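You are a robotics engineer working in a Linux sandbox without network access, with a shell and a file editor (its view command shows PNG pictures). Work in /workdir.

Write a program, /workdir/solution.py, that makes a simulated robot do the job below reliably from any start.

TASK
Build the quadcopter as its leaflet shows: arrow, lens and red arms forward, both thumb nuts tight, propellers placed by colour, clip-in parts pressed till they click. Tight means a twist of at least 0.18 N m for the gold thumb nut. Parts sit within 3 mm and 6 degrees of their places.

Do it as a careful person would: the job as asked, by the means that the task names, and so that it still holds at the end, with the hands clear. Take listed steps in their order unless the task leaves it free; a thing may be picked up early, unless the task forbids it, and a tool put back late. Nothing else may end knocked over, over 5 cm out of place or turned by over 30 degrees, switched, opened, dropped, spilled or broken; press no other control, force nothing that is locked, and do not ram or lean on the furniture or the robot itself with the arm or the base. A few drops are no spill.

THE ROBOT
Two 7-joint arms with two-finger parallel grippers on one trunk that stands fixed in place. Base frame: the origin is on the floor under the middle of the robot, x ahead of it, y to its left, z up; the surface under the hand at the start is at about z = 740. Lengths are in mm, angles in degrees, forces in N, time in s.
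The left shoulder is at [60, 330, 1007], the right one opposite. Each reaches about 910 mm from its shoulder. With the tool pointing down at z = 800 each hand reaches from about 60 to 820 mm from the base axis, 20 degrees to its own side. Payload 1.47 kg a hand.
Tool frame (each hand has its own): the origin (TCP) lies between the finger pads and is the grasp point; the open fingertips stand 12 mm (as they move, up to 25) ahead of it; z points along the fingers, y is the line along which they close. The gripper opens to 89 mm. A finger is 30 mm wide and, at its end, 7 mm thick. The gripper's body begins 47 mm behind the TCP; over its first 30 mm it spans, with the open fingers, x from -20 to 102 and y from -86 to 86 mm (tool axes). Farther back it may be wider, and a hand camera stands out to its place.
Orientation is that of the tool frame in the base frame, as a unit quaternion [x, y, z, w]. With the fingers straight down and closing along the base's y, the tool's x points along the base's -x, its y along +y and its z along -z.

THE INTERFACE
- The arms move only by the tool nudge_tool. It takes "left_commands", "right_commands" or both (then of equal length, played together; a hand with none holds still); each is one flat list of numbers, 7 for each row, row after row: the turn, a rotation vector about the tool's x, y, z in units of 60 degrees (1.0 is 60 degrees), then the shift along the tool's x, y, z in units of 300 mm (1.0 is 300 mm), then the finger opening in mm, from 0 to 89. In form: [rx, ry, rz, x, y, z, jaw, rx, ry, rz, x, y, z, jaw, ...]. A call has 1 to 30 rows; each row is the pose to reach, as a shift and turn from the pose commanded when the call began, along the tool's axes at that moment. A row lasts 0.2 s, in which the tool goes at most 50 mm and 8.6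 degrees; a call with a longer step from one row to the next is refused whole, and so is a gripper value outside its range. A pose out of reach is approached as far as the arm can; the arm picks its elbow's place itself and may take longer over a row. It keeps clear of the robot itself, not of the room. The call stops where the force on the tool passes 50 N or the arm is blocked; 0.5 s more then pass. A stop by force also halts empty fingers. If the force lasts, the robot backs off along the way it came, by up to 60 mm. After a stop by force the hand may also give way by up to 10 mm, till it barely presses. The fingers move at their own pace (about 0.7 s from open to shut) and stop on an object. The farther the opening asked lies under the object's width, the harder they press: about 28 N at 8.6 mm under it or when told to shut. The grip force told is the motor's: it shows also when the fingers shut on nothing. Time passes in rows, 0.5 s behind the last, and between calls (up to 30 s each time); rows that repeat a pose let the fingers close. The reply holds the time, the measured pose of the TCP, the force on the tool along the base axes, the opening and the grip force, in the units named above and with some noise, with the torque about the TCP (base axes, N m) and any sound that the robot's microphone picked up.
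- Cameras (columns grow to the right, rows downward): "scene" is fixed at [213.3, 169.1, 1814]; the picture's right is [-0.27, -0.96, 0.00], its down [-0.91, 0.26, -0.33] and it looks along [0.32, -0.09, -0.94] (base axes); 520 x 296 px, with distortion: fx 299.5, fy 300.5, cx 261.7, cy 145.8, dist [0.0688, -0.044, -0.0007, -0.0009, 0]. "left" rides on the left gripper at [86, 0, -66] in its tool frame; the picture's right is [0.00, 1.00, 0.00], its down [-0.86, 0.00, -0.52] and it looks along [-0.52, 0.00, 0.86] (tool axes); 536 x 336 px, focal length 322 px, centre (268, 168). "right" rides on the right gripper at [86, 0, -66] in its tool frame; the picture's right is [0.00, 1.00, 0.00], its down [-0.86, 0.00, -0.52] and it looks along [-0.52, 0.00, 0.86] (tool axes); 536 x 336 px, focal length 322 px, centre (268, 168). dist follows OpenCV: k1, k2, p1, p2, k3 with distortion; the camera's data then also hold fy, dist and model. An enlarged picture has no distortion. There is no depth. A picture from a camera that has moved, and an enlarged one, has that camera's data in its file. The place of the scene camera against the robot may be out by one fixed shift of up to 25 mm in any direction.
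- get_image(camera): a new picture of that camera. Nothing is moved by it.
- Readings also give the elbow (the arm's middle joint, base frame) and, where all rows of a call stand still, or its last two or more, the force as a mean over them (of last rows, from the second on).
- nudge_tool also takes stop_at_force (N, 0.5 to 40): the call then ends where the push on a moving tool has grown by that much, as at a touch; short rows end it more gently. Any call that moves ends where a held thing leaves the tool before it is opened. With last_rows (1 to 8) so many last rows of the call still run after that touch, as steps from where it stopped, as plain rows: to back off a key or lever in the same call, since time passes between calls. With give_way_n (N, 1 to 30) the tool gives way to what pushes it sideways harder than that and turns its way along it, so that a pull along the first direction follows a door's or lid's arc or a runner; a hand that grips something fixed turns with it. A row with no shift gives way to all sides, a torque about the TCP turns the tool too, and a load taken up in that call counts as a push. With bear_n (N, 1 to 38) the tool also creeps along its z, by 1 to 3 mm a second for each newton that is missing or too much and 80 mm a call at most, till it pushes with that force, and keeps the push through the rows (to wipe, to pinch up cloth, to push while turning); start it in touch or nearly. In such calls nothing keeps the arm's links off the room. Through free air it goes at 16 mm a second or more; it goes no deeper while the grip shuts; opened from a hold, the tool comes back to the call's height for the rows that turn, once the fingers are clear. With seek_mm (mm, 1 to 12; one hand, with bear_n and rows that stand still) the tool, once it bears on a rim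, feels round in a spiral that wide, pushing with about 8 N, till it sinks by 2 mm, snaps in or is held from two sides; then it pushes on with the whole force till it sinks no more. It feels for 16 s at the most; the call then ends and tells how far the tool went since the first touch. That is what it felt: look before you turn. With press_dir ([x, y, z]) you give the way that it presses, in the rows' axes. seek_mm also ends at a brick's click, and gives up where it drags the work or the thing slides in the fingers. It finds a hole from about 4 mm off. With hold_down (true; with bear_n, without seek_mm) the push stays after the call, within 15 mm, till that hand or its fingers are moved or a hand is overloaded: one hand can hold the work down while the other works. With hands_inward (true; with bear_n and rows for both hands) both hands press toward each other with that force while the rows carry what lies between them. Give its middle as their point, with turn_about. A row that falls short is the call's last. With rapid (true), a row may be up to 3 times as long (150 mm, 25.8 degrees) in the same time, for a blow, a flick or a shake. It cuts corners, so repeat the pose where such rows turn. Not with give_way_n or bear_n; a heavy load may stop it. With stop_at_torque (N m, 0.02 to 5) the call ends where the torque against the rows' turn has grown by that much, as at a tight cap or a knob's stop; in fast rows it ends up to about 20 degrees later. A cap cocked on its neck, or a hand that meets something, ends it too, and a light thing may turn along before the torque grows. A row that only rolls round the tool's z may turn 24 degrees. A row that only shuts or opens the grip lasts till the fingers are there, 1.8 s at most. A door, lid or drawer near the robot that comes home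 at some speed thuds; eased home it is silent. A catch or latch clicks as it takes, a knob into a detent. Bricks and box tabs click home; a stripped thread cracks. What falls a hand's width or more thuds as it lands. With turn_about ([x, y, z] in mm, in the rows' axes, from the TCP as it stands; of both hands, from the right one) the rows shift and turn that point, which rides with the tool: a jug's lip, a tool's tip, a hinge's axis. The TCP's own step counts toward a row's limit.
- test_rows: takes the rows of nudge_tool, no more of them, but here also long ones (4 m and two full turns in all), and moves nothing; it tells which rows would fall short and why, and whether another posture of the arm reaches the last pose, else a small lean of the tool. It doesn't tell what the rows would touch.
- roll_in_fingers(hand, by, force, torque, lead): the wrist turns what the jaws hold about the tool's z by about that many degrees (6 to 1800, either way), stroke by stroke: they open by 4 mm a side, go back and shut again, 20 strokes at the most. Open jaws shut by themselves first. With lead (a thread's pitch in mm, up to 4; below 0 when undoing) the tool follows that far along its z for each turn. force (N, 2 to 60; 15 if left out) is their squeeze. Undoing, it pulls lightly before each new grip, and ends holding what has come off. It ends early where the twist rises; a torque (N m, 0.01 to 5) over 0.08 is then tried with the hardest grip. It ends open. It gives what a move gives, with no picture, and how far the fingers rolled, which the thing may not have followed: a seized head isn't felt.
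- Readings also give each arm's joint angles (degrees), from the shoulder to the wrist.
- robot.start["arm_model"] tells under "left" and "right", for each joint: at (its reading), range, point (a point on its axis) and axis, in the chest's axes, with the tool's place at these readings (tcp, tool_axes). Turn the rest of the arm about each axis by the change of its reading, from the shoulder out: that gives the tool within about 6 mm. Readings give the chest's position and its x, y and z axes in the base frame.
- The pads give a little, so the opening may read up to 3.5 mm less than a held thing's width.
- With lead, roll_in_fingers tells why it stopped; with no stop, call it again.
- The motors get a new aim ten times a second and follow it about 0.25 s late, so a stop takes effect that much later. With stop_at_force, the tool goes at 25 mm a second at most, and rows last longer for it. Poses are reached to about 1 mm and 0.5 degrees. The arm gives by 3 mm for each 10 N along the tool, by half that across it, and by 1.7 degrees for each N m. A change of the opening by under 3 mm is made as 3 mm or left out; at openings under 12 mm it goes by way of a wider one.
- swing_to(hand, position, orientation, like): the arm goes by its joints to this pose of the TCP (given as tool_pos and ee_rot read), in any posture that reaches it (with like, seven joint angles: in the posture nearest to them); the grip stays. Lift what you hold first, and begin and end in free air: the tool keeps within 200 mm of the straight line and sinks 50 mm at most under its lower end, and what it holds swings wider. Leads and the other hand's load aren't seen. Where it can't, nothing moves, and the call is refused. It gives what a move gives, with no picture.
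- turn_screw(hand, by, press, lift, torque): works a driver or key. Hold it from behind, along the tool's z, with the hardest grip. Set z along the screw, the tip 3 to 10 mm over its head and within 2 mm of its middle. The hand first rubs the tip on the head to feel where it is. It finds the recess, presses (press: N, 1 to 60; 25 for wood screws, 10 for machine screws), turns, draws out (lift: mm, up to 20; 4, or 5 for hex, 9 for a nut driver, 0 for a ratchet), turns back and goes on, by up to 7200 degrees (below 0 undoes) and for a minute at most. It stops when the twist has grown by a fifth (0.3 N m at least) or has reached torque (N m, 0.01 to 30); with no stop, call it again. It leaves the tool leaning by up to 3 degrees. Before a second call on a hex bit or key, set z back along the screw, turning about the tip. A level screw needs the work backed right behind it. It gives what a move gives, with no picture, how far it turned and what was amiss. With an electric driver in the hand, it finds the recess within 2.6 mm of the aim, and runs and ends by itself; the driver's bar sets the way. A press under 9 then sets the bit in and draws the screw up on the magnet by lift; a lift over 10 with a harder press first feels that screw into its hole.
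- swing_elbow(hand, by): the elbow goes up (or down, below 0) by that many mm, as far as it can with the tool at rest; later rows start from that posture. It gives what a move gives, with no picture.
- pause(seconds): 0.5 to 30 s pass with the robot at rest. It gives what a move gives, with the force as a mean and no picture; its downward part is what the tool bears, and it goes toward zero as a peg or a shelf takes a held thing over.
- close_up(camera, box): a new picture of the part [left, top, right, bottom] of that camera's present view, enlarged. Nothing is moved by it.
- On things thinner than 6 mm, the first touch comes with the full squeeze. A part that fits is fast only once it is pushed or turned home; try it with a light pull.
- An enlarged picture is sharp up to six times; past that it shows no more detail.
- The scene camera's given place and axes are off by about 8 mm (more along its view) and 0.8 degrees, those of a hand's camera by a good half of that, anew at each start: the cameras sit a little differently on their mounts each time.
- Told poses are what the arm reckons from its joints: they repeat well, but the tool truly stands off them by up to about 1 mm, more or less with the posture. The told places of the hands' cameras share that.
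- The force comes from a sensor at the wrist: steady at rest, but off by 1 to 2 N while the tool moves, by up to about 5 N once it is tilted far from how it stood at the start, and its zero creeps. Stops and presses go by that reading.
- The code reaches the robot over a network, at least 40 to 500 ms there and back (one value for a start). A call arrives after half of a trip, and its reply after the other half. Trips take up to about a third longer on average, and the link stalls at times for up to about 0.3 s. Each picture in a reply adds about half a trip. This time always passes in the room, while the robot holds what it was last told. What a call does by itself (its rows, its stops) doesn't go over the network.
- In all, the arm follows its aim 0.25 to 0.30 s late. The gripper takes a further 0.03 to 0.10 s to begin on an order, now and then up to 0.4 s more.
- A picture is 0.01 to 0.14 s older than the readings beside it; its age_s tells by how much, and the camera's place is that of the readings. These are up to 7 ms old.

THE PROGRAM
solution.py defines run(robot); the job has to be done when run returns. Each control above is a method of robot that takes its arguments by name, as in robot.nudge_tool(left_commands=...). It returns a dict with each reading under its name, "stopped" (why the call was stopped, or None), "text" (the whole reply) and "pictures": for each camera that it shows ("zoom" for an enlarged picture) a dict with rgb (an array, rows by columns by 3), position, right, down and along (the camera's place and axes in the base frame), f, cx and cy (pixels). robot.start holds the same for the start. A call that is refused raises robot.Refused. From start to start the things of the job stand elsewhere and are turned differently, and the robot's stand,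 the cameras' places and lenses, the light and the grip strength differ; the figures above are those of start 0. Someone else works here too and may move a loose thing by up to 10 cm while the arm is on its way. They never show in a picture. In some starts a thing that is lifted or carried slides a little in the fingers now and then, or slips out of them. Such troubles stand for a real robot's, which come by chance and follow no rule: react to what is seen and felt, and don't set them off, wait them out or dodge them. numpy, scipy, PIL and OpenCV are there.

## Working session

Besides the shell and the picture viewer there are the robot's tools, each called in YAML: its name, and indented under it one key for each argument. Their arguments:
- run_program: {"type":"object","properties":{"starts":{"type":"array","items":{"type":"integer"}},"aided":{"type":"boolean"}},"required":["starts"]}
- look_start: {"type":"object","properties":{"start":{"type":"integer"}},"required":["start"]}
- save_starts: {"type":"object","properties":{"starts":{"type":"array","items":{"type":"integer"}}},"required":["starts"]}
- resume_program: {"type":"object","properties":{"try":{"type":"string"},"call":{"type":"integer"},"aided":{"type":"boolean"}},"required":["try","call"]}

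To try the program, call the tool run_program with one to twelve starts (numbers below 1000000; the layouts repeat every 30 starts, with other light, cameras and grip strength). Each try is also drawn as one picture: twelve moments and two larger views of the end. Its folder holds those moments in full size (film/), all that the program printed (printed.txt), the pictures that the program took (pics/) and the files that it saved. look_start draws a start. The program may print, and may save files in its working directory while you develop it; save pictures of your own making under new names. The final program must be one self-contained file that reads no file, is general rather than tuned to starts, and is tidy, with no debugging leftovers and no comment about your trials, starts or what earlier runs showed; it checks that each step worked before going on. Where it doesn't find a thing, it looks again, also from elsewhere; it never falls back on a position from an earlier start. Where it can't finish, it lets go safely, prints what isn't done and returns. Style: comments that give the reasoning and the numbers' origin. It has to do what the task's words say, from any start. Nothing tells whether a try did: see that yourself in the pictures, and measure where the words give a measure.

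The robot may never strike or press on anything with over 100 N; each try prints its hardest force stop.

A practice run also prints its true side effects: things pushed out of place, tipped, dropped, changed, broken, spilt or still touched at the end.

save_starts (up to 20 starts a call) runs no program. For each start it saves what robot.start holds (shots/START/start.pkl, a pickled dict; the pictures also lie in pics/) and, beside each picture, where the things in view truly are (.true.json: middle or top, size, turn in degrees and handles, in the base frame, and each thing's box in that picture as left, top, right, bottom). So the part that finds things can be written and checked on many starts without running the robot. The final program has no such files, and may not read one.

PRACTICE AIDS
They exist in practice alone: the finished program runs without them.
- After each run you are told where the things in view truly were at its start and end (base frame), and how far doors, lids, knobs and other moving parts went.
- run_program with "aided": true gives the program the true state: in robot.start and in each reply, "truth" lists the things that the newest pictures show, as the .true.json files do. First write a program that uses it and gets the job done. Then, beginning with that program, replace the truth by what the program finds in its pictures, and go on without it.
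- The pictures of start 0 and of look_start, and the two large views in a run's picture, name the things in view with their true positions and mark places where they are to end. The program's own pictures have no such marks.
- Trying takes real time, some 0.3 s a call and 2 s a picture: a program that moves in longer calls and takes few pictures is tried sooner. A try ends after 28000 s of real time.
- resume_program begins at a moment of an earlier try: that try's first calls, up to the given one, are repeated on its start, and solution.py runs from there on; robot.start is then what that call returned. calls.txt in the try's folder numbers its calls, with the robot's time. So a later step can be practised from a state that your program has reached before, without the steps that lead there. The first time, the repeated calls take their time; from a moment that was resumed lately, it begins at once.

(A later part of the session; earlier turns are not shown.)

```bash
cd /workdir; cat src/g_handling.py
```

```text
# ---------------------------------------------------------------------------
# Moving about, looking and handling
# ---------------------------------------------------------------------------
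EMPTY = 0.7  # fingers shut on nothing read less than this; on a blade, the thinnest thing, they read 1.5


class Load:
    """A thing in the fingers: its pose in the tool frame, and the pinch by which it is held."""

    def __init__(self, thing, T, pinch, opening):
        self.thing, self.T, self.pinch, self.opening = thing, T, pinch, opening
        self.share = 0.0  # how well it fitted in the last picture
        self.astray = False  # whether it may sit quite otherwise than it is thought to


class Worker:
    def __init__(self, robot):
        self.rig, self.bench = Rig(robot), Bench()
        self.planner = Planner(self.rig, self.bench)
        self.ready = False  # whether the cameras are calibrated and the bench is surveyed
        self.attempt = 0  # how often the present action has gone wrong
        self.means = [(self.planner.shove, self.shove), (self.planner.tow, self.tow), (self.planner.drag, self.drag)]

    # -- moving about --

    def carried(self, hand):
        bodies = [(whole_hand(round(max(hand.opening, hand.jaw))), np.eye(4))]
        return bodies + ([(hand.load.thing.kind.shape, hand.load.T)] if hand.load else [])

    def mind_load(self, hand):
        """Tells from the opening whether the load is still held as it was taken."""
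        load = hand.load
        if load is None:
            return
        changed = not load.astray and abs(hand.opening - load.opening) > 3.5 and abs(hand.opening - load.pinch.width) > 2.5
        if changed:
            # Fingers that have just lost a wide part take a moment to shut.
            self.rig.call("pause", seconds=1)
        if hand.opening < EMPTY:
            hand.load = None
            raise Trouble(f"the {load.thing.kind.name} slipped out of the fingers")
        if changed:
            load.astray = True
            raise Trouble(f"the {load.thing.kind.name} has turned over between the fingers")

    def height(self, hand, T):
        return min(lowest(shape, T @ local) for shape, local in self.carried(hand)) - self.bench.level

    def slide(self, hand, T, slow=False):
        """A straight move that has to arrive; slow ones end at a touch."""
        for _ in range(2):
            reply = hand.follow([T], mm=12, stop_at_force=6) if slow else hand.follow([T], mm=30)
            self.mind_load(hand)
            if reply["stopped"]:
                break
            if gap(hand.tool, T)[0] < 3:
                return
        raise Trouble(f"the {hand.name} hand didn't get where it was sent")

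    def rise(self, hand):
        if self.height(hand, hand.tool) < CLEAR - 15:
            high = self.planner.above(hand, hand.tool, self.carried(hand))
            inward = unit((hand.shoulder - hand.tool[:3, 3]) * (1, 1, 0))
            hand.follow([high[0] if high else pose(CLEAR * (Z + 0.3 * inward)) @ hand.tool], mm=35)
            self.mind_load(hand)

    def swings_clear(self, hand, start, end):
        bodies = self.carried(hand)
        low = min(CLEAR - 20, self.height(hand, hand.arm.forward(start)[0]) - 5)
        for share in np.linspace(0, 1, 13)[1:-1]:
            T = hand.arm.forward(start + (end - start) * share)[0]
            if self.height(hand, T) < low or any(self.bench.behind(shape, T @ local) < 5 for shape, local in bodies):
                return False
        return True

    def swing(self, hand, T, joints):
        """By the joints to a pose in free air: at once, or else by way of a high pose near the robot."""
        between = []
        for share in (0.5, 0, 1):
            bearing = hand.arm.bearing(hand.tool) * (1 - share) + hand.arm.bearing(T) * share
            roll = np.clip(hand.roll(hand.tool) * (1 - share) + hand.roll(T) * share, -150, 150)
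            between.append(tool_at(hand.shoulder + carry(turn(Z, bearing), (460, 0, 10)), bearing + roll))
        for route in ([], between[:1], between[1:]):
            stops = [(P, hand.arm.posture(P)) for P in route] + [(T, joints)]
            postures = [hand.joints] + [posture for _, posture in stops]
            if all(self.swings_clear(hand, a, b) for a, b in zip(postures, postures[1:])):
                try:
                    for P, posture in stops:
                        if hand.swing_to(P, posture)["stopped"]:
                            self.mind_load(hand)
                            raise Trouble(f"the {hand.name} arm was stopped on its way")
                    return
                except self.rig.robot.Refused:
                    continue
        if hand.tool[0, 3] < WALL - 300:
            raise Trouble(f"the {hand.name} arm found no way")
        # Near the leaflets and the wall every swing may bulge toward them, which a straight way back doesn't.
        self.slide(hand, shift(-100, 0, 20) @ hand.tool)
        self.swing(hand, T, joints)

    def travel(self, hand, T, alone=True):
        """Brings the tool to T through free air, having sent the other hand aside."""
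        if alone:
            self.park(self.rig.other(hand))
        hand.parked = False
        high = self.planner.above(hand, T, self.carried(hand))
        if high is None:
            raise Trouble(f"a pose is out of the {hand.name} hand's reach")
        self.rise(hand)
        self.swing(hand, *high)
        self.mind_load(hand)
        if self.height(hand, T) < CLEAR - 1 or hand.jaw and abs(hand.opening - hand.jaw) > 3:
            self.slide(hand, T)

    def park(self, hand):
        if not hand.parked:
            self.travel(hand, tool_at((330, hand.side * 590, 1000), hand.side * 45), alone=False)
            hand.parked = True

    # -- looking --

    def viewpoints(self, hand, target, wishes):
        """For each wished (distance, roll, pitch) of the camera, the nearest pose that the hand can take."""
        # Each new attempt looks from other sides, in case glare or a shadow was to blame.
        bodies, poses, aside = self.carried(hand), [], (0, 25, -25)[self.attempt % 3]
        changes = sorted(((d, r, p) for d in (0, 50, 110) for r in range(-180, 180, 30) for p in (0, -12, 12, 25)),
                         key=lambda c: c[0] / 2 + abs(c[1]) / 2 + abs(c[2]))
        for distance, roll, pitch in wishes:
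            for d, r, p in changes:
                T = viewpoint(target, distance + d, heading(target - hand.shoulder) + roll + aside + r, pitch + p)
                if (self.height(hand, T) > CLEAR - 1 and all(gap(T, other)[1] > 20 for other in poses)
                        and self.planner.above(hand, T, bodies)):
                    poses.append(T)
                    break
        return poses

    def picture_of(self, hand, points, *subjects):
        picture = hand.picture(points)
        picture.blockers = self.bench.hiders(*subjects)
        if hand.load and hand.load.thing not in subjects:
            picture.hands.append((hand.load.thing.kind.shape, picture.tool @ hand.load.T))
        return picture

    def views(self, hand, thing, wishes, margin=12):
        points = np.vstack([carry(thing.T, thing.kind.shape.points) + margin * v for v in (X, -X, Y, -Y)])
        pictures = []
        for T in self.viewpoints(hand, thing.middle, wishes):
            self.travel(hand, T)
            pictures.append(self.picture_of(hand, points, thing))
        if not pictures:
            raise Trouble(f"the {hand.name} camera can't get near the {thing.kind.name}")
        return pictures

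    def nearest_hand(self, point):
        return min(self.rig.hands, key=lambda hand: norm(point - hand.shoulder) - 120 * (not hand.parked))

    def overview(self, spots, distance=430):
        """Pictures from straight above these spots."""
        pictures = {hand: [] for hand in self.rig.hands}
        for x, y in spots:
            target = np.array([x, y, self.bench.level])
            hand = self.rig.left if y > 0 else self.rig.right
            for T in self.viewpoints(hand, target, [(distance, -heading(target - hand.shoulder), 0)]):
                self.travel(hand, T)
                pictures[hand].append(hand.picture())
        return pictures

    def find_hub(self, pictures, mm=2.0):
        if not self.bench.fit_core(pictures, mm):
            raise Trouble("the quadcopter isn't where it was")

    def locate(self, thing, hand):
        """A close look at a loose thing from two sides. Forgets it where it isn't there."""
        kind, bench = thing.kind, self.bench
        distance = 175 + 0.5 * kind.shape.radius
        pictures = self.views(hand, thing, [(distance, -45, 22), (distance, 45, 38)])
        fit = fit_pose(kind.shape, thing.T, pictures, stiffness(6, 5), (5, 3, 1.5, 1))
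        if fit.share < 0.65 or len(kind.rests) > 1 and kind not in ARMS:
            floor, perched = max(bench.floor(thing.middle), lowest(kind.shape, thing.T) - 3), bench.perched(thing)
            other = bench.seek(kind, pictures, thing.middle, 25, floor, bench.masked(pictures[0], kind, perched, thing), perched)
            fit = other if other and other.merit > fit.merit else fit
        if kind in TWINS:
            twins = [fit_pose(kind.shape, fit.T @ twin, pictures, stiffness(6, 5), (2, 1.5, 1)) for twin in TWINS[kind]]
            fit = max(twins, key=lambda twin: twin.merit)
        if kind is BATTERY and abs(fit.T[2, 2]) > 0.7:
            # Only its label tells its top from its underside.
            over = turned_about(np.eye(4), kind.shape.middle, turn(Y, 180))
            upright = fit.T if fit.T[2, 2] > 0 else fit.T @ over
            fit.T = upright if printed(upright @ shift(z=kind.shape.high[2]), pictures) else upright @ over
        if fit.share < 0.42 or fit.matched < 3 * kind.shape.radius or bench.mere_edge(kind, fit):
            if not thing.seen:
                bench.duds.append((kind, thing.middle))
            bench.things.remove(thing)
            raise Trouble(f"the {kind.name} isn't where it was seen")
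        thing.T, thing.seen = fit.T, True
        return pictures

    # -- handling --

    def close_on(self, hand, thing, grasp):
        """Shuts the fingers, which draws the part to their middle."""
        pinch = grasp.pinch
        hand.set_jaw(0)
        if not pinch.width - 4.5 < hand.opening < pinch.width + 4.5 or hand.opening < EMPTY:
            return False
        T = inv(hand.tool) @ thing.T
        middle, across = carry(T, pinch.middle), T[:3, :3] @ pinch.across
        T = shift(y=-middle[1]) @ turned_about(T, middle, swing(across, Y * np.sign(across[1])))
        hand.load = Load(thing, T, pinch, hand.opening)
        return True

    def check_load(self, hand, picture=None):
        """Measures how the held part sits in the fingers; it may have slid or turned between the pads."""
        load, shape = hand.load, hand.load.thing.kind.shape
        self.mind_load(hand)
        picture = picture or hand.picture(carry(hand.tool @ load.T, shape.points))
        picture.blockers = self.bench.hiders(load.thing)
        # The pads leave a part free along x and z and about y, and hold it in the other ways.
        prior = stiffness((1.2, 2.5, 1.2), (1.2, 0.5, 1.2), load.pinch.middle, load.T[:3, :3]) / (1 if load.pinch.firm else 9)
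        fit = near = fit_pose(shape, picture.tool @ load.T, [picture], prior, (2.5, 1.5, 1, 0.7))
        # One picture tells depth poorly, so a part is taken to have slid far only where that fits much better.
        if fit.share < max(0.5, 0.7 * load.share):
            middle = carry(load.T, load.pinch.middle)
            for x, z, angle in itertools.product((0, -5, 5), (0, -4, 4), (0, -14, 14)):
                T = picture.tool @ shift(x, 0, z) @ turned_about(load.T, middle, turn(Y, angle))
                other = fit_pose(shape, T, [picture], prior / 4, (4, 2.5, 1.5, 0.7))
                fit = other if other.merit > max(fit.merit, 1.5 * near.merit) else fit
        if fit.share > 0.35:
            load.T, load.share = inv(picture.tool) @ fit.T, fit.share
        return fit.share > 0.35

    def grip(self, pick, pictures, alone=True):
        """Makes a planned grasp, after a last look from just before it."""
        hand, thing, grasp, shape = pick.hand, pick.thing, pick.grasp, pick.thing.kind.shape
        hand.jaw = grasp.opening(pick.spare)
        try:
            self.travel(hand, thing.T @ pick.T @ shift(z=-APPROACH), alone)
        except Trouble:
            self.planner.failed.append((hand, thing.T @ pick.T))
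            raise
        picture = self.picture_of(hand, carry(thing.T, shape.points), thing)
        fit = fit_pose(shape, thing.T, [picture], stiffness(2, 1.5) if pictures else stiffness(0.5, 1), (3, 2, 1, 0.7))
        if fit.share > 0.33 and pictures:
            fit = fit_pose(shape, fit.T, pictures + [picture], stiffness(3, 3), (4, 2, 1, 0.7))
        if fit.share < 0.33:
            raise Trouble(f"the {thing.kind.name} no longer lies as it did")
        thing.T = fit.T
        if thing.kind is HUB:
            self.bench.move_hub(fit.T)
        goal = thing.T @ pick.T
        hand.follow([goal @ shift(z=-APPROACH + 8), goal], mm=10, stop_at_force=5)
        if gap(hand.tool, goal)[0] > 2.5 or not self.close_on(hand, thing, grasp):
            self.planner.failed.append((hand, goal))
            self.let_go(hand, hand.opening if hand.jaw == 0 else grasp.pinch.width)
            raise Trouble(f"the fingers didn't close on the {thing.kind.name} as they should")

    def take(self, pick, pictures):
        hand, thing = pick.hand, pick.thing
        self.grip(pick, pictures)
        perched, way = self.bench.perched(thing), self.planner.from_under(thing, hand)
        if way is not None:
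            hand.follow([pose(way + Z) @ hand.tool], mm=4, stop_at_force=8)
            thing.T = hand.tool @ hand.load.T
        down = hand.tool
        self.bench.things.remove(thing)
        # Straight up at first, off any peg.
        lifted = shift(z=22) @ down
        if hand.arm.posture(lifted) is not None:
            hand.follow([lifted], mm=8, stop_at_force=30)
            self.mind_load(hand)
        if perched and self.bench.fit_core([self.picture_of(hand, None)], 3) is False:
            hand.follow([down], mm=8, stop_at_force=5)
            self.bench.things.append(thing)
            self.let_go(hand, hand.opening)
            raise Trouble(f"the quadcopter comes up with the {thing.kind.name}")
        self.rise(hand)
        if not self.check_load(hand):
            raise Trouble(f"the {thing.kind.name} doesn't sit in the fingers as it should")

    def shove(self, thing, hand, T, way):
        """Pushes a part along the bench from behind."""
        hand.jaw = 0.0
        self.travel(hand, shift(z=APPROACH) @ T)
        self.slide(hand, T, slow=True)
        hand.follow([pose(way) @ T], mm=5, stop_at_force=5)
        thing.T = pose(hand.tool[:3, 3] - T[:3, 3]) @ thing.T
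        hand.follow([pose(-0.1 * way) @ hand.tool, pose(APPROACH * Z - 0.1 * way) @ hand.tool], mm=15)

    def drag(self, thing, hand, T, way):
        """Draws a part along with the fingertips on its top. The arm's own give keeps them on it with a few newtons."""
        hand.jaw = 0.0
        self.travel(hand, shift(z=25) @ T)
        hand.follow([shift(z=-3) @ T], mm=2.5, stop_at_force=2.5)
        hand.follow([shift(z=-1.5) @ hand.tool, pose(way - 1.5 * Z) @ hand.tool], mm=4, stop_at_force=12)
        thing.T = pose((hand.tool[:3, 3] - T[:3, 3]) * (0.5, 0.5, 0)) @ thing.T
        hand.follow([shift(z=APPROACH) @ hand.tool], mm=15)

    def tow(self, thing, pick, way):
        """Slides the quadcopter away from a part."""
        hand = pick.hand
        self.grip(pick, [])
        held = inv(hand.tool) @ self.bench.hub.T
        hand.follow([pose(way) @ hand.tool], mm=4, stop_at_force=15)
        self.bench.move_hub(hand.tool @ held)
        self.let_go(hand, pick.grasp.pinch.width)
        self.find_hub(self.views(hand, self.bench.hub, [(300, 0, 18)]), 4)

    def work_loose(self, thing):
        """Gets a part that can't be pinched into the open; tells whether there was a way to try."""
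        for means in self.means:
            planning, action = means
            plan = planning(thing)
            if plan:
                # In case this doesn't help, the other means come first next time.
                self.means.append(self.means.pop(self.means.index(means)))
                action(thing, *plan)
                return True
        return False

    def let_go(self, hand, width):
        """Opens a little, then draws back along the fingers."""
        hand.set_jaw(width + 9)
        hand.load = None
        hand.follow([hand.tool @ shift(z=-30), hand.tool @ shift(z=-APPROACH)], mm=15)

    def put_down(self, hand, T):
        """Lowers the held thing until it touches down at T, and leaves it there."""
        load = hand.load
        goal = T @ inv(load.T)
        self.travel(hand, shift(z=60) @ goal)
        # The last stretch is the slowest, since the fingertips may be the first to meet the hard bench.
        near, low = shift(z=10) @ goal, shift(z=-6) @ goal
        hand.nudge(hand.line(hand.tool, near, 8) + hand.line(near, low, 2.5), stop_at_force=3.5)
        load.thing.T = hand.tool @ load.T
        self.mind_load(hand)
        if hand.tool[2, 3] - goal[2, 3] > 12 and not load.astray:
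            load.astray = True
            self.bench.kept_free.append(load.thing.body)
            raise Trouble(f"something lies where the {load.thing.kind.name} was to be put down")
        self.bench.things.append(load.thing)
        self.let_go(hand, hand.opening)

    def lay_aside(self, hand, step=None):
        load, tool = hand.load, inv(hand.load.T)
        # Best is the usual rest, if need be tipped by up to 6 degrees to keep the hand off the bench.
        # If no rest will do, the part is set down as it hangs from the fingers.
        known, hanging = load.thing.kind.rests, -tool[:3, 2]
        for rests, fall in ((known[:1], 0.4), (unit(known[:1] + 0.1 * hanging), 3), (known, 0.4), (known, 6), ([hanging], 20)):
            T = self.planner.rest_for(hand, load.thing, tool, load.pinch.width, rests, step, fall)
            if T is not None:
                return self.put_down(hand, T)
        raise Trouble(f"there is no place to put the {load.thing.kind.name} down")

    def hand_over(self, giver, step):
        """The other hand takes the part from another side; returns that hand."""
        load, taker = giver.load, self.rig.other(giver)
        thing, shape = load.thing, load.thing.kind.shape
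        # The part never sits just as planned; if need be, less room between the hands will do.
        situation = giver, thing, inv(load.T), load.pinch.width, step
        meeting = self.planner.meeting(*situation) or self.planner.meeting(*situation, gap=0.5)
        if meeting is None:
            raise Trouble(f"the {thing.kind.name} can't be handed over")
        _, grasp, T = meeting
        self.travel(giver, T @ inv(load.T))
        self.check_load(giver)
        thing.T = giver.tool @ load.T
        taker.jaw = grasp.opening(6)
        self.travel(taker, thing.T @ grasp.T @ shift(z=-APPROACH - 60), alone=False)
        self.slide(taker, thing.T @ grasp.T @ shift(z=-30))
        picture = taker.picture(carry(thing.T, shape.points))
        picture.hands.append((fingers(round(giver.opening)), giver.tool))
        fit = fit_pose(shape, thing.T, [picture], stiffness(2, 1.2), (3, 2, 1, 0.7))
        thing.T = fit.T if fit.share > 0.35 else thing.T
        taker.follow([thing.T @ grasp.T @ shift(z=-18), thing.T @ grasp.T], mm=6, stop_at_force=3)
        taken = gap(taker.tool, thing.T @ grasp.T)[0] < 3 and self.close_on(taker, thing, grasp)
        leaver = giver if taken else taker
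        self.let_go(leaver, load.pinch.width if taken else grasp.pinch.width)
        leaver.follow([leaver.tool @ shift(z=-60)])
        self.park(leaver)
        if not taken or not self.check_load(taker):
            raise Trouble(f"handing the {thing.kind.name} over went wrong")
        return taker
```

```bash
cd /workdir; cat src/f_plans.py
```

```text
# ---------------------------------------------------------------------------
# Choosing grasps and places
# ---------------------------------------------------------------------------
CLEAR = 115.0  # nothing on the bench stands higher than this, the built mast (97 mm) included
# Height of the TCP over a nut's underside while it is turned: the fingertips then pass 2.5 mm
# over the battery's frame, which stands 11 mm high.
NUT_GRIP = 13.5 + tip_reach(26)
SWEPT = Shape([("body", prism(circle(100), -46, 25)), ("body", prism(circle(216), -300, -46))])  # by a rolling hand
# The middle lines of the finished quadcopter, in the hub's frame.
SPINE = np.array([carry(turn(Z, a), (r, 0, 0)) for a in range(45, 360, 90) for r in range(0, 151, 15)]
                 + [(0, y, 0) for y in range(-105, 106, 15)])
# The height at which a fingertip presses, if not the top: on an arm's root, and inside the plate's frame.
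PRESS_LEVEL = {RED_ARM: 34, WHITE_ARM: 34, PLATE: 3}
MEETING_SPOTS = np.array([(540, 0), (470, 0), (600, 0), (540, 140), (540, -140), (450, 220), (450, -220)])
FOREARM = 62.0  # room kept round the forearm's middle line; the wrist's bend is about 100 mm thick
APPROACH = 55.0  # length of the straight, slow way in to a grasp


class Grasp:
    """A pose of the tool in a part's frame, on one of its pinches."""

    def __init__(self, kind, pinch, T, cost):
        self.kind, self.pinch, self.T, self.cost = kind, pinch, T, cost
        self.shut = whole_hand(round(pinch.width))

    def opening(self, spare):
        return min(89, round(self.pinch.width) + 2 * spare)

    def fits(self):
        """Whether nothing but the pads would touch the part."""
        return all(room(whole_hand(self.opening(spare)), self.T, [(self.kind.shape, np.eye(4))], 1) > 0.4 for spare in (1, 5))


@functools.lru_cache(maxsize=None)
def grasps_of(kind, aside=0):
    """All ways to take a kind: each pinch, from all round it, at several depths, either way round.

    The pinch lies aside mm from the pads' middle line.
    """
    grasps = []
    for pinch in kind.pinches:
        first = -Z if abs(pinch.across[2]) < 0.5 else X
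        for angle in np.arange(0, 360, 7.5):
            along = carry(turn(pinch.across, angle), first)
            half = np.abs(along) @ pinch.half
            for overlap, y, x in itertools.product((15, 11.5, 8.7, 6.5, 5), (pinch.across, -pinch.across), {aside, -aside}):
                if overlap < 2 * half + 7:
                    depth = overlap - half - tip_reach(pinch.width)
                    T = pose(pinch.middle, np.c_[np.cross(y, along), y, along]) @ shift(x, 0, depth)
                    grasps.append(Grasp(kind, pinch, T, pinch.cost + 0.05 * max(0, 12 - overlap) ** 2 + aside / 5))
    return grasps, np.array([grasp.T for grasp in grasps]), np.array([grasp.cost for grasp in grasps])


def lean_of(T):
    """Degrees by which the fingers of one or many tool poses point away from straight down."""
    return np.degrees(np.arccos(np.clip(-T[..., 2, 2], -1, 1)))


def lowest_tip(grasps, tools):
    """The height of the fingertips' lowest corner for each grasp, from its tool pose."""
    tips = np.array([tip_reach(grasp.pinch.width) for grasp in grasps])
    return tools[:, 2, 3] + tips * tools[:, 2, 2] - 15 * np.abs(tools[:, 2, 0])


def laying_cost(kind, up, aside=0):
    """What each grasp costs when the part is laid on the bench with it, in that rest."""
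    grasps, local, _ = grasps_of(kind, aside)
    tools = lying(kind, up, 0, 0, 0, 0) @ local
    lays = (lean_of(tools) < 80) & (np.abs(tools[:, 2, 1]) < 0.2) & (lowest_tip(grasps, tools) > 1.2)
    return np.where(lays, 0.02 * lean_of(tools), np.inf)


def levelled(kind, T):
    """A round part's pose with its y level, so that one of its pinches closes level."""
    if kind.folds or abs(T[2, 2]) > 0.999:
        return T
    return T @ turn(Z, heading(T[2, :3]))


class Pick:
    """A grasp that a hand can make on a thing where it lies.

    spare is the gap to each open finger. T is the tool's pose in the thing's frame; it differs
    from the grasp's where the fingers come askew and turn the thing square as they shut.
    """

    def __init__(self, hand, thing, grasp, T, spare, cost):
        self.hand, self.thing, self.grasp, self.T, self.spare, self.cost = hand, thing, grasp, T, spare, cost


class Planner:
    def __init__(self, rig, bench):
        self.rig, self.bench = rig, bench
        self.failed = []  # (hand, tool pose) at which a grasp has gone wrong

    def above(self, hand, T, bodies):
        """The pose in free air over T, and its posture; bodies are what the tool carries, itself included."""
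        rise = max(0, self.bench.level + CLEAR - min(lowest(shape, T @ local) for shape, local in bodies))
        inward = unit((hand.shoulder - T[:3, 3]) * (1, 1, 0))
        for slant in (0, 0.5, 1, -0.5) if rise else (0,):
            high = pose(rise * (Z + slant * inward)) @ T
            joints = hand.arm.posture(high)
            if joints is not None and all(self.bench.behind(shape, high @ local) > 5 for shape, local in bodies):
                return high, joints
        return None

    def arm_fits(self, hand, T):
        """Whether a posture reaches T. The wrist's bend is off the tool's axis, so a leaning tool may bring it low."""
        joints = hand.arm.posture(T)
        if joints is None:
            return False
        forearm = np.linspace(*hand.arm.chain(joints)[2][3:5], 12)
        height = forearm[:, 2].min() - self.bench.level
        return height > FOREARM + CLEAR or height > FOREARM and all(
            shape.clearance(carry(inv(place), forearm)).min() > FOREARM for shape, place in self.bench.bodies())

    def reaches(self, hand, T, shape):
        """Whether the hand can go to T, back from it along its fingers, and up from either."""
        back = T @ shift(z=-APPROACH)
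        # On its way up the wrist passes the shoulder's height, and the elbow folds no closer than that.
        return all(hand.arm.span(P) > 255 and self.arm_fits(hand, P) and self.above(hand, P, [(shape, np.eye(4))])
                   for P in (T, back))

    def picks(self, thing, hands, extra=0.0, skew=0, aside=0, budget=600):
        """The grasps that can be made on a thing, cheapest first. extra is a further cost for each grasp."""
        thing.T = levelled(thing.kind, thing.T)
        grasps, local, cost = grasps_of(thing.kind, aside)
        squared = turned_about(thing.T, thing.middle, turn(Z, skew))
        tools, lean = squared @ local, lean_of(squared @ local)
        corner = lowest_tip(grasps, tools)
        lowest_allowed = max(self.bench.floor(thing.middle) - 7, self.bench.level + 1.5)
        cost = np.where((lean < 80) & (corner > lowest_allowed), cost + extra + 0.02 * lean + abs(skew) / 8, np.inf)
        queue = []
        for hand in hands:
            stretch = norm(wrist_of(tools) - hand.shoulder)
            total = np.where(stretch < 722, cost + stretch / 1000, np.inf)
            # After a failure the same grasp is avoided, and to a lesser degree the same posture.
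            for who, old in self.failed:
                total += 2.5 * (np.abs(tools - old)[:, :3] @ (1, 1, 1, 0.1) < 0.6).all(1)
                total += 1.5 * (who is hand) * (norm(wrist_of(tools) - wrist_of(old)) < 90)
            queue += [(total[i], len(queue) + i, hand, i) for i in np.flatnonzero(np.isfinite(total))]
        queue = [(total, n, hand, grasps[i]) for n, (total, _, hand, i) in enumerate(queue)]
        heapq.heapify(queue)
        while queue and budget:
            total, n, hand, entry = heapq.heappop(queue)
            if isinstance(entry, Pick):
                yield entry
                continue
            T = squared @ entry.T
            if not entry.fits or hand.arm.posture(T) is None:
                continue
            budget -= 1
            least = self.bench.room(entry.shut, T, thing, enough=5)
            for spare in (8, 5, 3) if least > 1.2 else ():
                opened = whole_hand(entry.opening(spare))
                gaps = [self.bench.room(opened, T @ shift(z=-back), thing, enough=5) for back in (0, APPROACH / 2)]
                if min(gaps) > 1.2 and (not skew or room(opened, T, [thing.body]) > 1.5):
                    if self.reaches(hand, T, opened):
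                        # Tight places and a wrist near its end stop cost more; it waits for its turn again.
                        total += 0.25 * (5 - min(gaps + [least])) + 0.15 * (8 - spare) + abs(hand.roll(T)) / 300
                        heapq.heappush(queue, (total, n, hand, Pick(hand, thing, entry, inv(thing.T) @ T, spare, total)))
                    break

    def can_set(self, hand, T, width, *but, spare=0.8):
        """Whether the hand can let go of something that wide at T."""
        shapes = [whole_hand(min(89, round(width) + wider)) for wider in (0, 8)]
        return (hand.arm.posture(T) is not None
                and all(self.bench.room(shape, T, *but, enough=spare + 1) > spare for shape in shapes)
                and self.reaches(hand, T, shapes[1]))

    def seat_for(self, hand, tool, width, step, *but, spare=0.8):
        """Of the seats that are all right for a part, the one that suits the hand best; tool is in the part's frame."""
        hub, bodies = self.bench.hub.T, [(whole_hand(round(width)), np.eye(4)), (step.kind.shape, inv(tool))]
        for seat in sorted(step.seats, key=lambda seat: abs(hand.roll(hub @ seat @ tool))):
            T = hub @ seat @ tool
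            if self.can_set(hand, T, width, *but, spare=spare) and self.above(hand, shift(z=step.hover) @ T, bodies):
                return seat
        return None

    def mounting_cost(self, step):
        """What each grasp costs when the part is pressed home with it."""
        grasps, local, _ = grasps_of(step.kind)
        lean = lean_of(local)
        firm = np.array([grasp.pinch.firm for grasp in grasps])
        cost = np.where(firm & (lean < step.lean + 1), 0.04 * lean, np.inf)
        if step.kind is MAST:
            # Only a camera on the side of the rod sees the rod's end, and only one that looks down sees the socket too.
            cost += 3 * ramp(lean, 45, 68)
            cost[local[:, 2, 0] > -0.3] = np.inf
        if step.kind is CAMERA:
            # From behind, the thumb nut hides its frame.
            cost[local[:, 1, 0] < -0.5] = np.inf
        return cost

    def direct(self, thing, step, hands):
        """A pick after which the part can go straight to its seat."""
        for pick in itertools.islice(self.picks(thing, hands, self.mounting_cost(step)), 60):
            if self.seat_for(pick.hand, pick.grasp.T, pick.grasp.pinch.width, step, thing) is not None:
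                return pick
        return None

    def free_spots(self, hand, kind, *but):
        """Places on the bare bench with room for a part and the fingers round it, handiest first."""
        others = self.bench.bodies(*but) + self.bench.kept_free
        taken = cKDTree(np.vstack([carry(T, shape.probes)[:, :2] for shape, T in others] + [self.bench.foreign]))
        spots = np.array([(x, hand.side * y) for x in range(250, 700, 20) for y in range(-200, 520, 20)], float)
        spare = np.minimum(taken.query(spots)[0] - 10, spots[:, 0] - self.bench.edge - 25) - kind.shape.radius
        cost = norm(spots - (400, hand.side * 230)) - 5 * np.minimum(spare, 45)
        good = [spots[i] for i in np.argsort(cost) if spare[i] > 5 and self.bench.floor(spots[i]) == self.bench.level]
        chosen = []
        for spot in good:
            if len(chosen) < 4 and all(norm(spot - other) > 70 for other in chosen):
                chosen.append(spot)
        return chosen

    def rest_for(self, hand, thing, tool, width, rests, step=None, fall=0.4):
        """Where the hand can lay a part down, if possible so that it can then go straight to its seat.

        Where the fingertips reach lower than the part, it may be left to fall by so many mm.
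        """
        kind, options, spots = thing.kind, [], self.free_spots(hand, thing.kind, thing)
        for number, up in enumerate(rests):
            if not kind.folds and abs(up[2]) < 0.99:
                # A round part lies on any side: take the one on which the fingers close level.
                side = unit(np.cross(tool[:3, 1], Z) if abs(tool[2, 1]) < 0.7 else tool[:3, 2] * (1, 1, 0))
                sides = [s * side * np.sqrt(1 - up[2] ** 2) + up[2] * Z for s in (-1, 1)]
            else:
                sides = [up]
            for up in sides:
                lift = max(0, 1.2 - lowest(whole_hand(round(width)), lying(kind, up, 0, 0, 0, 0) @ tool))
                if lean_of(swing(up, Z) @ tool) < 80 and lift <= fall:
                    for (rank, spot), yaw in itertools.product(enumerate(spots), range(0, 360, 30)):
                        T = lying(kind, up, yaw, *spot, self.bench.level + lift)
                        options.append((10 * number + rank + abs(hand.roll(T @ tool)) / 180, len(options), T))
        feasible = (T for _, _, T in sorted(options)[:100] if self.can_set(hand, T @ tool, width, thing))
        best, least, was = None, np.inf, thing.T
        for T in itertools.islice(feasible, 14 if step else 1):
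            thing.T = T
            onward = step and self.direct(thing, step, self.rig.hands)
            thing.T, cost = was, onward.cost if onward else 50
            if cost < least:
                best, least = T, cost
            if least < 4:
                break
        return best

    def relay(self, thing, rests):
        """A pick after which the part can be laid down nearby in one of these rests."""
        # In a tight place the fingers may have to come askew, or take the part with the pads' edge.
        for skew, aside in ((0, 0), (0, 5), (12, 0), (-12, 0), (0, 10), (24, 0), (-24, 0)):
            extra = np.min([laying_cost(thing.kind, up, aside) for up in rests], axis=0) if thing.kind is not MAST else 0.0
            for pick in itertools.islice(self.picks(thing, self.rig.hands, extra, skew, aside), 25):
                if self.rest_for(pick.hand, thing, pick.grasp.T, pick.grasp.pinch.width, rests) is not None:
                    return pick
        return None

    def any_pick(self, thing):
        """A pick after which a part can be laid down in any rest; failing that, any at all; or None."""
        return self.relay(thing, thing.kind.rests) or next(self.picks(thing, self.rig.hands), None)

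    def ways_out(self, thing, obstacles):
        """The level shifts that take a part past these bodies into the open: long ones first, and of those the best."""
        bench, shape, options = self.bench, thing.kind.shape, []
        before = room(*thing.body, bench.hiders(thing), 40)
        for length, angle in itertools.product((45, 25), range(0, 360, 15)):
            way = carry(turn(Z, angle), length * X)
            places = [pose(way * share) @ thing.T for share in (0.15, 0.3, 0.5, 0.75, 1)]
            after = room(shape, places[-1], bench.hiders(thing), 40)
            if (after > min(before + 4, 39) and bench.holds(thing.middle + 2 * way)
                    and all(room(shape, T, obstacles) > min(before, 0) - 2.5 for T in places)):
                options.append((-length, -after, angle, way))
        return [way for *_, way in sorted(options)]

    def from_under(self, thing, hand):
        """The level shift that takes a held part from under an overhang; None if there is no need or no way."""
        bench, shape, shut = self.bench, thing.kind.shape, whole_hand(round(hand.opening))
        built = [part.body for part in bench.built() if part is not thing]
        least = min(0, room(*thing.body, built)) - 1

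        def lifts(way):
            return all(room(shape, pose(way + up * Z) @ thing.T, built) > least for up in range(3, 31, 3))

        for way in [] if lifts(0) else self.ways_out(thing, bench.bodies(thing)):
            passes = all(bench.room(shut, pose(way * share) @ hand.tool, thing, enough=1) > 0 for share in (0.3, 0.6, 1))
            if passes and lifts(way) and self.reaches(hand, pose(way) @ hand.tool, shut):
                return way
        return None

    def sweeper(self, thing, T, way):
        """A hand that can go that way from T with shut fingers, touching nothing but the part; or None."""
        shut = whole_hand(0)
        if any(self.bench.room(shut, pose(way * share) @ T, thing, enough=2) < 1.5 for share in (0, 0.3, 0.6, 1)):
            return None
        return next((hand for hand in self.rig.hands if abs(hand.roll(T)) < 120
                     and self.reaches(hand, T, shut) and self.reaches(hand, pose(way) @ T, shut)), None)

    def shove(self, thing):
        """A hand, its pose with shut fingers behind a part, and a way into the open; or None."""
        tips = (*thing.middle[:2], max(self.bench.floor(thing.middle), lowest(*thing.body)) + 3 + tip_reach(0))
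        # Pushed at its far end, a long part may only swing round, so that is the last resort.
        for farthest, way in itertools.product((60, 130), self.ways_out(thing, self.bench.bodies(thing))):
            angle = heading(way)
            for aside, yaw in itertools.product((0, 6, -6, 12, -12), range(0, 360, 45)):
                poses = (tool_at(tips + carry(turn(Z, angle), (-back, aside, 0)), angle + yaw)
                         for back in range(10, farthest, 3))
                T = next((T for T in poses if room(whole_hand(0), T, [thing.body]) > 2.5), None)
                hand = T is not None and self.sweeper(thing, T, way)
                if hand:
                    return hand, T, way
        return None

    def drag(self, thing):
        """A hand, its pose with shut fingers on top of a part, and a way into the open; or None."""
        points = carry(thing.T, thing.kind.shape.points)
        top = points[points[:, 2] > points[:, 2].max() - 1].mean(0)
        ways = self.ways_out(thing, self.bench.bodies(thing))
        # A round part rolls back under the fingertips, so these had best reach back along the way.
        for ahead, way, yaw in itertools.product((-8, 0, 8), ways, (0, 180, 30, 210, -30, 150)):
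            along = turn(Z, heading(way) + (yaw + 90) % 180 - 90)
            T = tool_at(top + Z * tip_reach(0) + carry(along, ahead * X), heading(way) + yaw)
            hand = self.sweeper(thing, shift(z=-2) @ T, way)
            if hand:
                return hand, T, way
        return None

    def tow(self, thing):
        """A pick on the quadcopter, and a way to draw it off a part that lies against it; or None."""
        bench, built = self.bench, self.bench.built()
        if room(*thing.body, [part.body for part in built], 40) > 30 or lowest(*thing.body) > bench.level + 6:
            return None
        picks = [pick for kind in (PLATE, BATTERY, HUB) for part in built if part.kind is kind
                 for pick in itertools.islice(self.picks(part, self.rig.hands), 10) if pick.grasp.pinch.firm]
        for way in self.ways_out(thing, [part.body for part in built]):
            back = pose(-way)
            if (carry(back @ bench.hub.T, SPINE)[:, 0].min() > bench.edge + 15
                    and all(room(part.kind.shape, back @ part.T, bench.bodies(thing, *built)) > 4 for part in built)):
                for pick in picks:
                    if self.can_set(pick.hand, back @ pick.thing.T @ pick.T, pick.grasp.pinch.width, thing, *built):
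                        return pick, -way
        return None

    def meeting(self, giver, thing, tool, width, step, gap=2.5, worst=np.inf):
        """How the other hand can take a part over: cost, grasp and the part's pose in the air, or None.

        gap is what has to stay between the hands; grasps that cost more than worst aren't tried.
        """
        kind, taker = thing.kind, self.rig.other(giver)
        grasps, local, cost = grasps_of(kind)
        # Failing a grasp that mounts the part, one that lays it down the right way up will do.
        cost = cost + np.minimum(self.mounting_cost(step), np.where(laying_cost(kind, kind.rests[0]) < 1, 4, np.inf))
        cost[local[:, :3, 2] @ tool[:3, 2] > 0.2] = np.inf
        placed = 0
        for i in np.argsort(cost)[:600]:
            grasp = grasps[i]
            if cost[i] >= worst or placed > 5:
                break
            # The openings of giver and taker: as the taker comes, as both hold, and as the giver leaves.
            pairs = ((round(width), grasp.opening(6)), (round(width), grasp.opening(0)), (round(width) + 10, grasp.opening(0)))
            if all(room(whole_hand(b), grasp.T, [(whole_hand(min(89, a)), tool)], 3) > gap for a, b in pairs) and grasp.fits:
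                T, placed = self.meeting_place(giver, tool, taker, grasp.T), placed + 1
                if T is not None:
                    return cost[i], grasp, T
        return None

    def meeting_place(self, giver, given, taker, taken):
        """A pose of the part before the chest at which both hands come from their own sides."""
        left, right = (given, taken) if giver.side > 0 else (taken, given)
        apart, mean = unit(right[:3, 2] - left[:3, 2]), left[:3, 2] + right[:3, 2]
        level = swing(apart, Y)
        # If the part should fall, it is better off beside the quadcopter than on it.
        for x, y in sorted(MEETING_SPOTS, key=lambda spot: -min(220, norm(spot - self.bench.hub.T[:2, 3]))):
            options = []
            for angle in range(0, 360, 20):
                T, postures = shift(x, y, self.bench.level + 260) @ turn(Y, angle) @ level, []
                for (hand, tool), back in itertools.product(((giver, given), (taker, taken)), (0, APPROACH + 60)):
                    postures.append(hand.arm.posture(T @ tool @ shift(z=-back)))
                    if postures[-1] is None or self.bench.behind(whole_hand(40), T @ tool @ shift(z=-back)) < 8:
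                        break
                else:
                    ease = sum(np.abs(joints[[4, 6]]).sum() for joints in postures) / 600 + (T[:3, :3] @ mean)[2]
                    options.append((ease, len(options), T))
            if options:
                return min(options)[2]
        return None

    def handover(self, thing, step):
        """The pick after which the other hand can take the part over best."""
        tried, best, least = set(), None, np.inf
        for pick in itertools.islice(self.picks(thing, self.rig.hands), 300):
            if pick.cost > least:
                break
            grasp = pick.grasp
            alike = (grasp.pinch.width, *np.round([*grasp.pinch.middle, grasp.cost, lean_of(grasp.T) / 30], 0))
            if alike not in tried:
                tried.add(alike)
                meeting = self.meeting(pick.hand, thing, grasp.T, grasp.pinch.width, step, worst=least - pick.cost)
                if meeting:
                    best, least = pick, pick.cost + meeting[0]
        return best

    def steadying(self, thing, worker, shape, at):
        """A pick on the hub's end that is far from a built part, clear of the hand that works there; or None."""
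        holder, hub, options = self.rig.other(worker), self.bench.hub, []
        # The mast and the propellers stand beside the gripper's body, whose shape is known less well than the fingers'.
        spare = 6 if any(other.kind is MAST for other in self.bench.built()) else 1.5
        for grasp in grasps_of(HUB)[0]:
            T = hub.T @ grasp.T
            if grasp.pinch.middle[1] * thing.seat[1, 3] < 0 and lean_of(T) < 62:
                apart = norm(wrist_of(T) - wrist_of(at))
                cost = grasp.cost + lean_of(T) / 30 - min(apart, 260) / 50 + abs(holder.roll(T)) / 180
                options.append((cost, len(options), grasp))
        for cost, _, grasp in sorted(options):
            T = hub.T @ grasp.T
            if (grasp.fits and room(whole_hand(grasp.opening(6)), T, [(shape, at)], 12) > 10
                    and all(self.can_set(holder, T @ shift(z=-back), grasp.opening(2), hub, spare=spare) for back in (0, 25))):
                return Pick(holder, hub, grasp, grasp.T, 6, cost)
        return None

    def by_side(self, thing):
        """Both hands; first the one on whose side of the hub a built part is."""
        return sorted(self.rig.hands, key=lambda hand: -hand.side * (thing.middle - self.bench.hub.middle)[1])

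    def on_nut(self, nut):
        """A hand, its pose over a nut, and the other hand's hold on the hub."""
        for hand in self.by_side(nut):
            # Half-way through its range, the wrist can roll either way.
            over = tool_at(carry(nut.T, (0, 0, NUT_GRIP)), heading(nut.middle - hand.shoulder))
            hold = self.reaches(hand, over, whole_hand(40)) and self.steadying(nut, hand, SWEPT, over)
            if hold:
                return hand, over, hold
        raise Trouble("the hands have no room to turn the nut and hold the quadcopter")

    def on_beam(self, arm):
        """A pick on a mounted arm's beam and the other hand's hold on the hub; either may be None."""
        grasps, local, _ = grasps_of(arm.kind)
        beam = np.array([grasp.pinch.width == 18 for grasp in grasps]) & (lean_of(local) < 25)
        # Best is a grasp far from the root, with the camera facing the hub.
        pick = next(self.picks(arm, self.by_side(arm)[:1], np.where(beam, -local[:, 0, 3] / 20 - local[:, 0, 0], np.inf)), None)
        return pick, pick and self.steadying(arm, pick.hand, whole_hand(40), arm.T @ pick.T)

    def fingertip(self, thing):
        """A hand and its pose for pressing on the middle of a mounted part with shut fingers, or None."""
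        top = carry(thing.T, thing.anchor + Z * PRESS_LEVEL.get(thing.kind, thing.kind.shape.high[2]))
        for hand in sorted(self.rig.hands, key=lambda hand: hand.parked):
            for roll in (0, 30, -30, 60, -60, 90, -90):
                T = tool_at(top + Z * tip_reach(0), heading(top - hand.shoulder) + roll)
                if self.bench.room(whole_hand(0), T, thing, enough=2) > 1 and self.reaches(hand, T, whole_hand(0)):
                    return hand, T
        return None

    def in_the_way(self, site):
        """The loose parts that lie where the quadcopter or the fingers beside it will be."""
        spine = cKDTree(carry(site, SPINE)[:, :2])
        return [thing for kind in PARTS for thing in self.bench.loose(kind)
                if spine.query(carry(thing.T, kind.shape.probes)[:, :2])[0].min() < 38]

    def site(self):
        """Where to build: a pose of the hub at which both hands reach all four motors; None if it may stay."""
        bench, hub = self.bench, self.bench.hub
        motors = SPINE[norm(SPINE) > 149]
        trees = [(thing, cKDTree(carry(thing.T, thing.kind.shape.probes)[:, :2])) for thing in bench.things if thing is not hub]
        places = [pose((*hub.T[:2, 3], bench.level)) @ turn(Z, heading(hub.T[:3, 0]))]
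        places += [shift(x, y, bench.level) @ turn(Z, yaw)
                   for x in range(340, 561, 20) for y in range(-120, 121, 20) for yaw in (0, -15, 15)]
        points = np.array([carry(T, SPINE)[:, :2] for T in places])
        ends = np.array([carry(T, motors)[:, :2] for T in places])
        stretch = np.max([norm(ends - hand.shoulder[:2]).max(1) for hand in self.rig.hands], axis=0)
        # A part that is dropped near the bench's edge might go over it.
        margin = points[..., 0].min(1) - bench.edge
        cost = stretch / 200 + ramp(stretch, 660, 700) + 0.7 * ramp(margin, 100, 50)
        cost[(stretch >= 700) | (margin <= 30)] = np.inf
        # With the studs side by side, each hand turns the nut on its side while the other holds the far end.
        cost[0] += -0.5 if abs(hub.T[1, 1]) > 0.93 else np.inf
        for thing, tree in trees:
            distance = tree.query(points)[0].min(1)
            # An arm's motor is 16 mm in radius, and the fingers beside an arm reach out 30 mm.
            cost += np.where(distance < 28, 100, 0) if thing.kind in BOARDS else 3 * (distance < 40) + ramp(distance, 70, 40)
        best = int(np.argmin(cost))
        return places[best] if best else None
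```

```bash
cd /workdir; cat tools/sim.py; cat /tmp/snaps.txt | head -3; cat tools/off.py | head -60; sed -n 385,420p runs/039_start241/calls.txt | awk '{printf "%s %s %s | ", $1,$2,$4} NR%6==0{print ""}'
```

```text
# kinematic dry run of the whole job from a snapshot: sim.py [-j mm] SNAP...
import sys; sys.path.insert(0,'/workdir/tools')
from off import *
import time,types,builtins
OUT=[]
def say(*a): OUT.append(' '.join(map(str,a)))
G['print']=say; G['log']=lambda *a:None; G['snapshot']=lambda *a:None
G['fit_pose']=lambda shape,T,*a,**k:Fit(T,None,1e4,1e4)
Bench.seek=lambda *a:None; Bench.masked=lambda *a:None; G["printed"]=lambda *a:True
Hand.picture=lambda self,*a,**k:types.SimpleNamespace(tool=self.tool,hands=[],blockers=[])
Builder.look_again=lambda self:None
def nudge(self,poses,**o):
    for T in poses:
        j=self.arm.posture(T)
        if j is None:
            st=norm(carry(T,(0,0,-250))-self.shoulder)
            if st>716 or abs(self.roll(T))>173 or st<650:
                f=sys._getframe(1); names=[]
                while f and len(names)<4:
                    if f.f_code.co_name not in('w','follow'): names.append(f.f_code.co_name)
                    f=f.f_back
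                say('!reach',self.name,'st%.0f roll%.0f'%(st,self.roll(T)),'<'.join(names)); break
        else: self.joints=j
    self.tool=poses[-1]; self.rig.time+=.7+.2*len(poses)
    if self.jaw>0 or not self.load: self.opening=self.jaw
    return {'stopped':None}
Hand.nudge=nudge
def swing_to(self,T,j): self.rig.time+=1+np.abs(j-self.joints).max()/45; self.tool,self.joints=T,j; return {'stopped':None}
Hand.swing_to=swing_to
_close=Worker.close_on
def close_on(self,hand,thing,grasp):
    hand.jaw=0; hand.opening=grasp.pinch.width; hand.set_jaw=lambda j:None
    try: return _close(self,hand,thing,grasp)
    finally: del hand.set_jaw
Worker.close_on=close_on
def push(self,hand,home,force,rim=np.inf):
    hand.nudge([shift(z=home-hand.tool[2,3])@hand.tool]); self.rig.clicks+=force>20; self.rig.time+=12; return 0.
Builder.push=push
_put=Builder.put_down
def put_down(self,hand,T):
    t=hand.load.thing; _put(self,hand,T); t.T=T; say('put')
    if t.kind is HUB: self.bench.move_hub(T)
Builder.put_down=put_down
_take=Builder.take
def take(self,p,pics):
    l=lean_of(p.thing.T@p.T); sk=gap(p.T,p.grasp.T)[1]
    if p.cost>4 or l>45 or sk>1 or p.spare<5: say('%s(%s w%.0f l%.0f c%.1f%s%s)'%(p.thing.kind.name,p.hand.name[0],p.grasp.pinch.width,l,p.cost,' sk%.0f'%sk*int(sk>1),' sp%d'%p.spare*int(p.spare<8)))
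    else: say(p.thing.kind.name.split()[-1][:4])
    _take(self,p,pics)
Builder.take=take
_over=Builder.hand_over
def hand_over(self,*a): say('HANDOVER'); return _over(self,*a)
Builder.hand_over=hand_over
def _w(n):
    f=getattr(Worker,n)
    def g(self,*a): say(n.upper()); return f(self,*a)
    setattr(Worker,n,g)
for n in ('shove','drag','tow'): _w(n)
def call(self,control,**k): self.time+=60; return {'stopped':'torque asked','fingers rolled':2200,'left_torque':0,'right_torque':0}
Rig.call=call
def dry(f,jit=0,seed=0,edit=None):
    b=restore(None,f); OUT.clear(); b.rig.robot.Refused=KeyError; rng=np.random.default_rng(seed); t0=time.process_time()
    for t in b.bench.things:
        if t.kind not in BOARDS and jit: t.T=shift(*rng.normal(0,jit,2))@turned_about(t.T,t.middle,turn(Z,rng.normal(0,jit)))
    if edit: edit(b,rng)
    G['TRIES']=2
    miss=[k.name for k in b.bench.missing()]
    left=(b.persist(b.settle_hub) if 's_hub' in f else True) and b.assemble() or b.persist(b.stand_back) and b.undone()
    return '%s %s %.0fs cpu%.0f %s: '%('FAIL' if left else 'ok',f.split('/')[-2][4:],b.rig.time,time.process_time()-t0,miss or '')+' '.join(OUT)
if __name__=='__main__':
    a=sys.argv[1:]; jit=0
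    if a[0]=='-j': jit=float(a[1]); a=a[2:]
    import multiprocessing as mp
    with mp.Pool(2) as P:
        for r in P.starmap(dry,[(os.path.join('/workdir',f),jit,i) for i,f in enumerate(a)]): builtins.print(r)
runs/017_start69/s_hub_35.pkl
runs/018_start101/s_hub_35.pkl
runs/018_start115/s_hub_60.pkl
# offline harness: exec solution (dev build) in a scratch dir
import os,sys,glob,subprocess
os.environ['OMP_NUM_THREADS']='1'
os.makedirs('/tmp/off',exist_ok=True); os.chdir('/tmp/off')
G={}
for f in sorted(glob.glob('/workdir/src/*.py'))+['/workdir/tools/dbg.py']:
    exec(compile(open(f).read(),f,'exec'),G)
G['print']=print
globals().update({k:v for k,v in G.items() if not k.startswith('__')})
385 760.2 get_image | 386 762.7 swing_to | 387 764.1 nudge_tool | 388 766.2 swing_to | 389 768.3 swing_to | 390 769.3 nudge_tool | 
391 772.6 swing_to | 392 774.5 swing_to | 393 775.9 nudge_tool | 394 776.0 get_image | 395 778.3 swing_to | 396 778.5 get_image | 
397 780.2 swing_to | 398 780.4 get_image | 399 782.5 swing_to | 400 785.1 swing_to | 401 787.5 swing_to | 402 787.6 get_image | 
403 790.0 swing_to | 404 790.1 get_image | 405 792.3 swing_to | 406 792.4 get_image | 407 793.0 get_image | 408 795.4 swing_to | 
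409 795.5 close_up | 410 798.8 swing_to | 411 799.0 close_up | 412 801.6 swing_to | 413 802.4 nudge_tool | 414 805.2 swing_to | 
415 808.0 swing_to | 416 809.0 nudge_tool | 417 811.7 swing_to | 418 813.6 swing_to | 419 813.7 get_image | 420 816.7 swing_to | 
```

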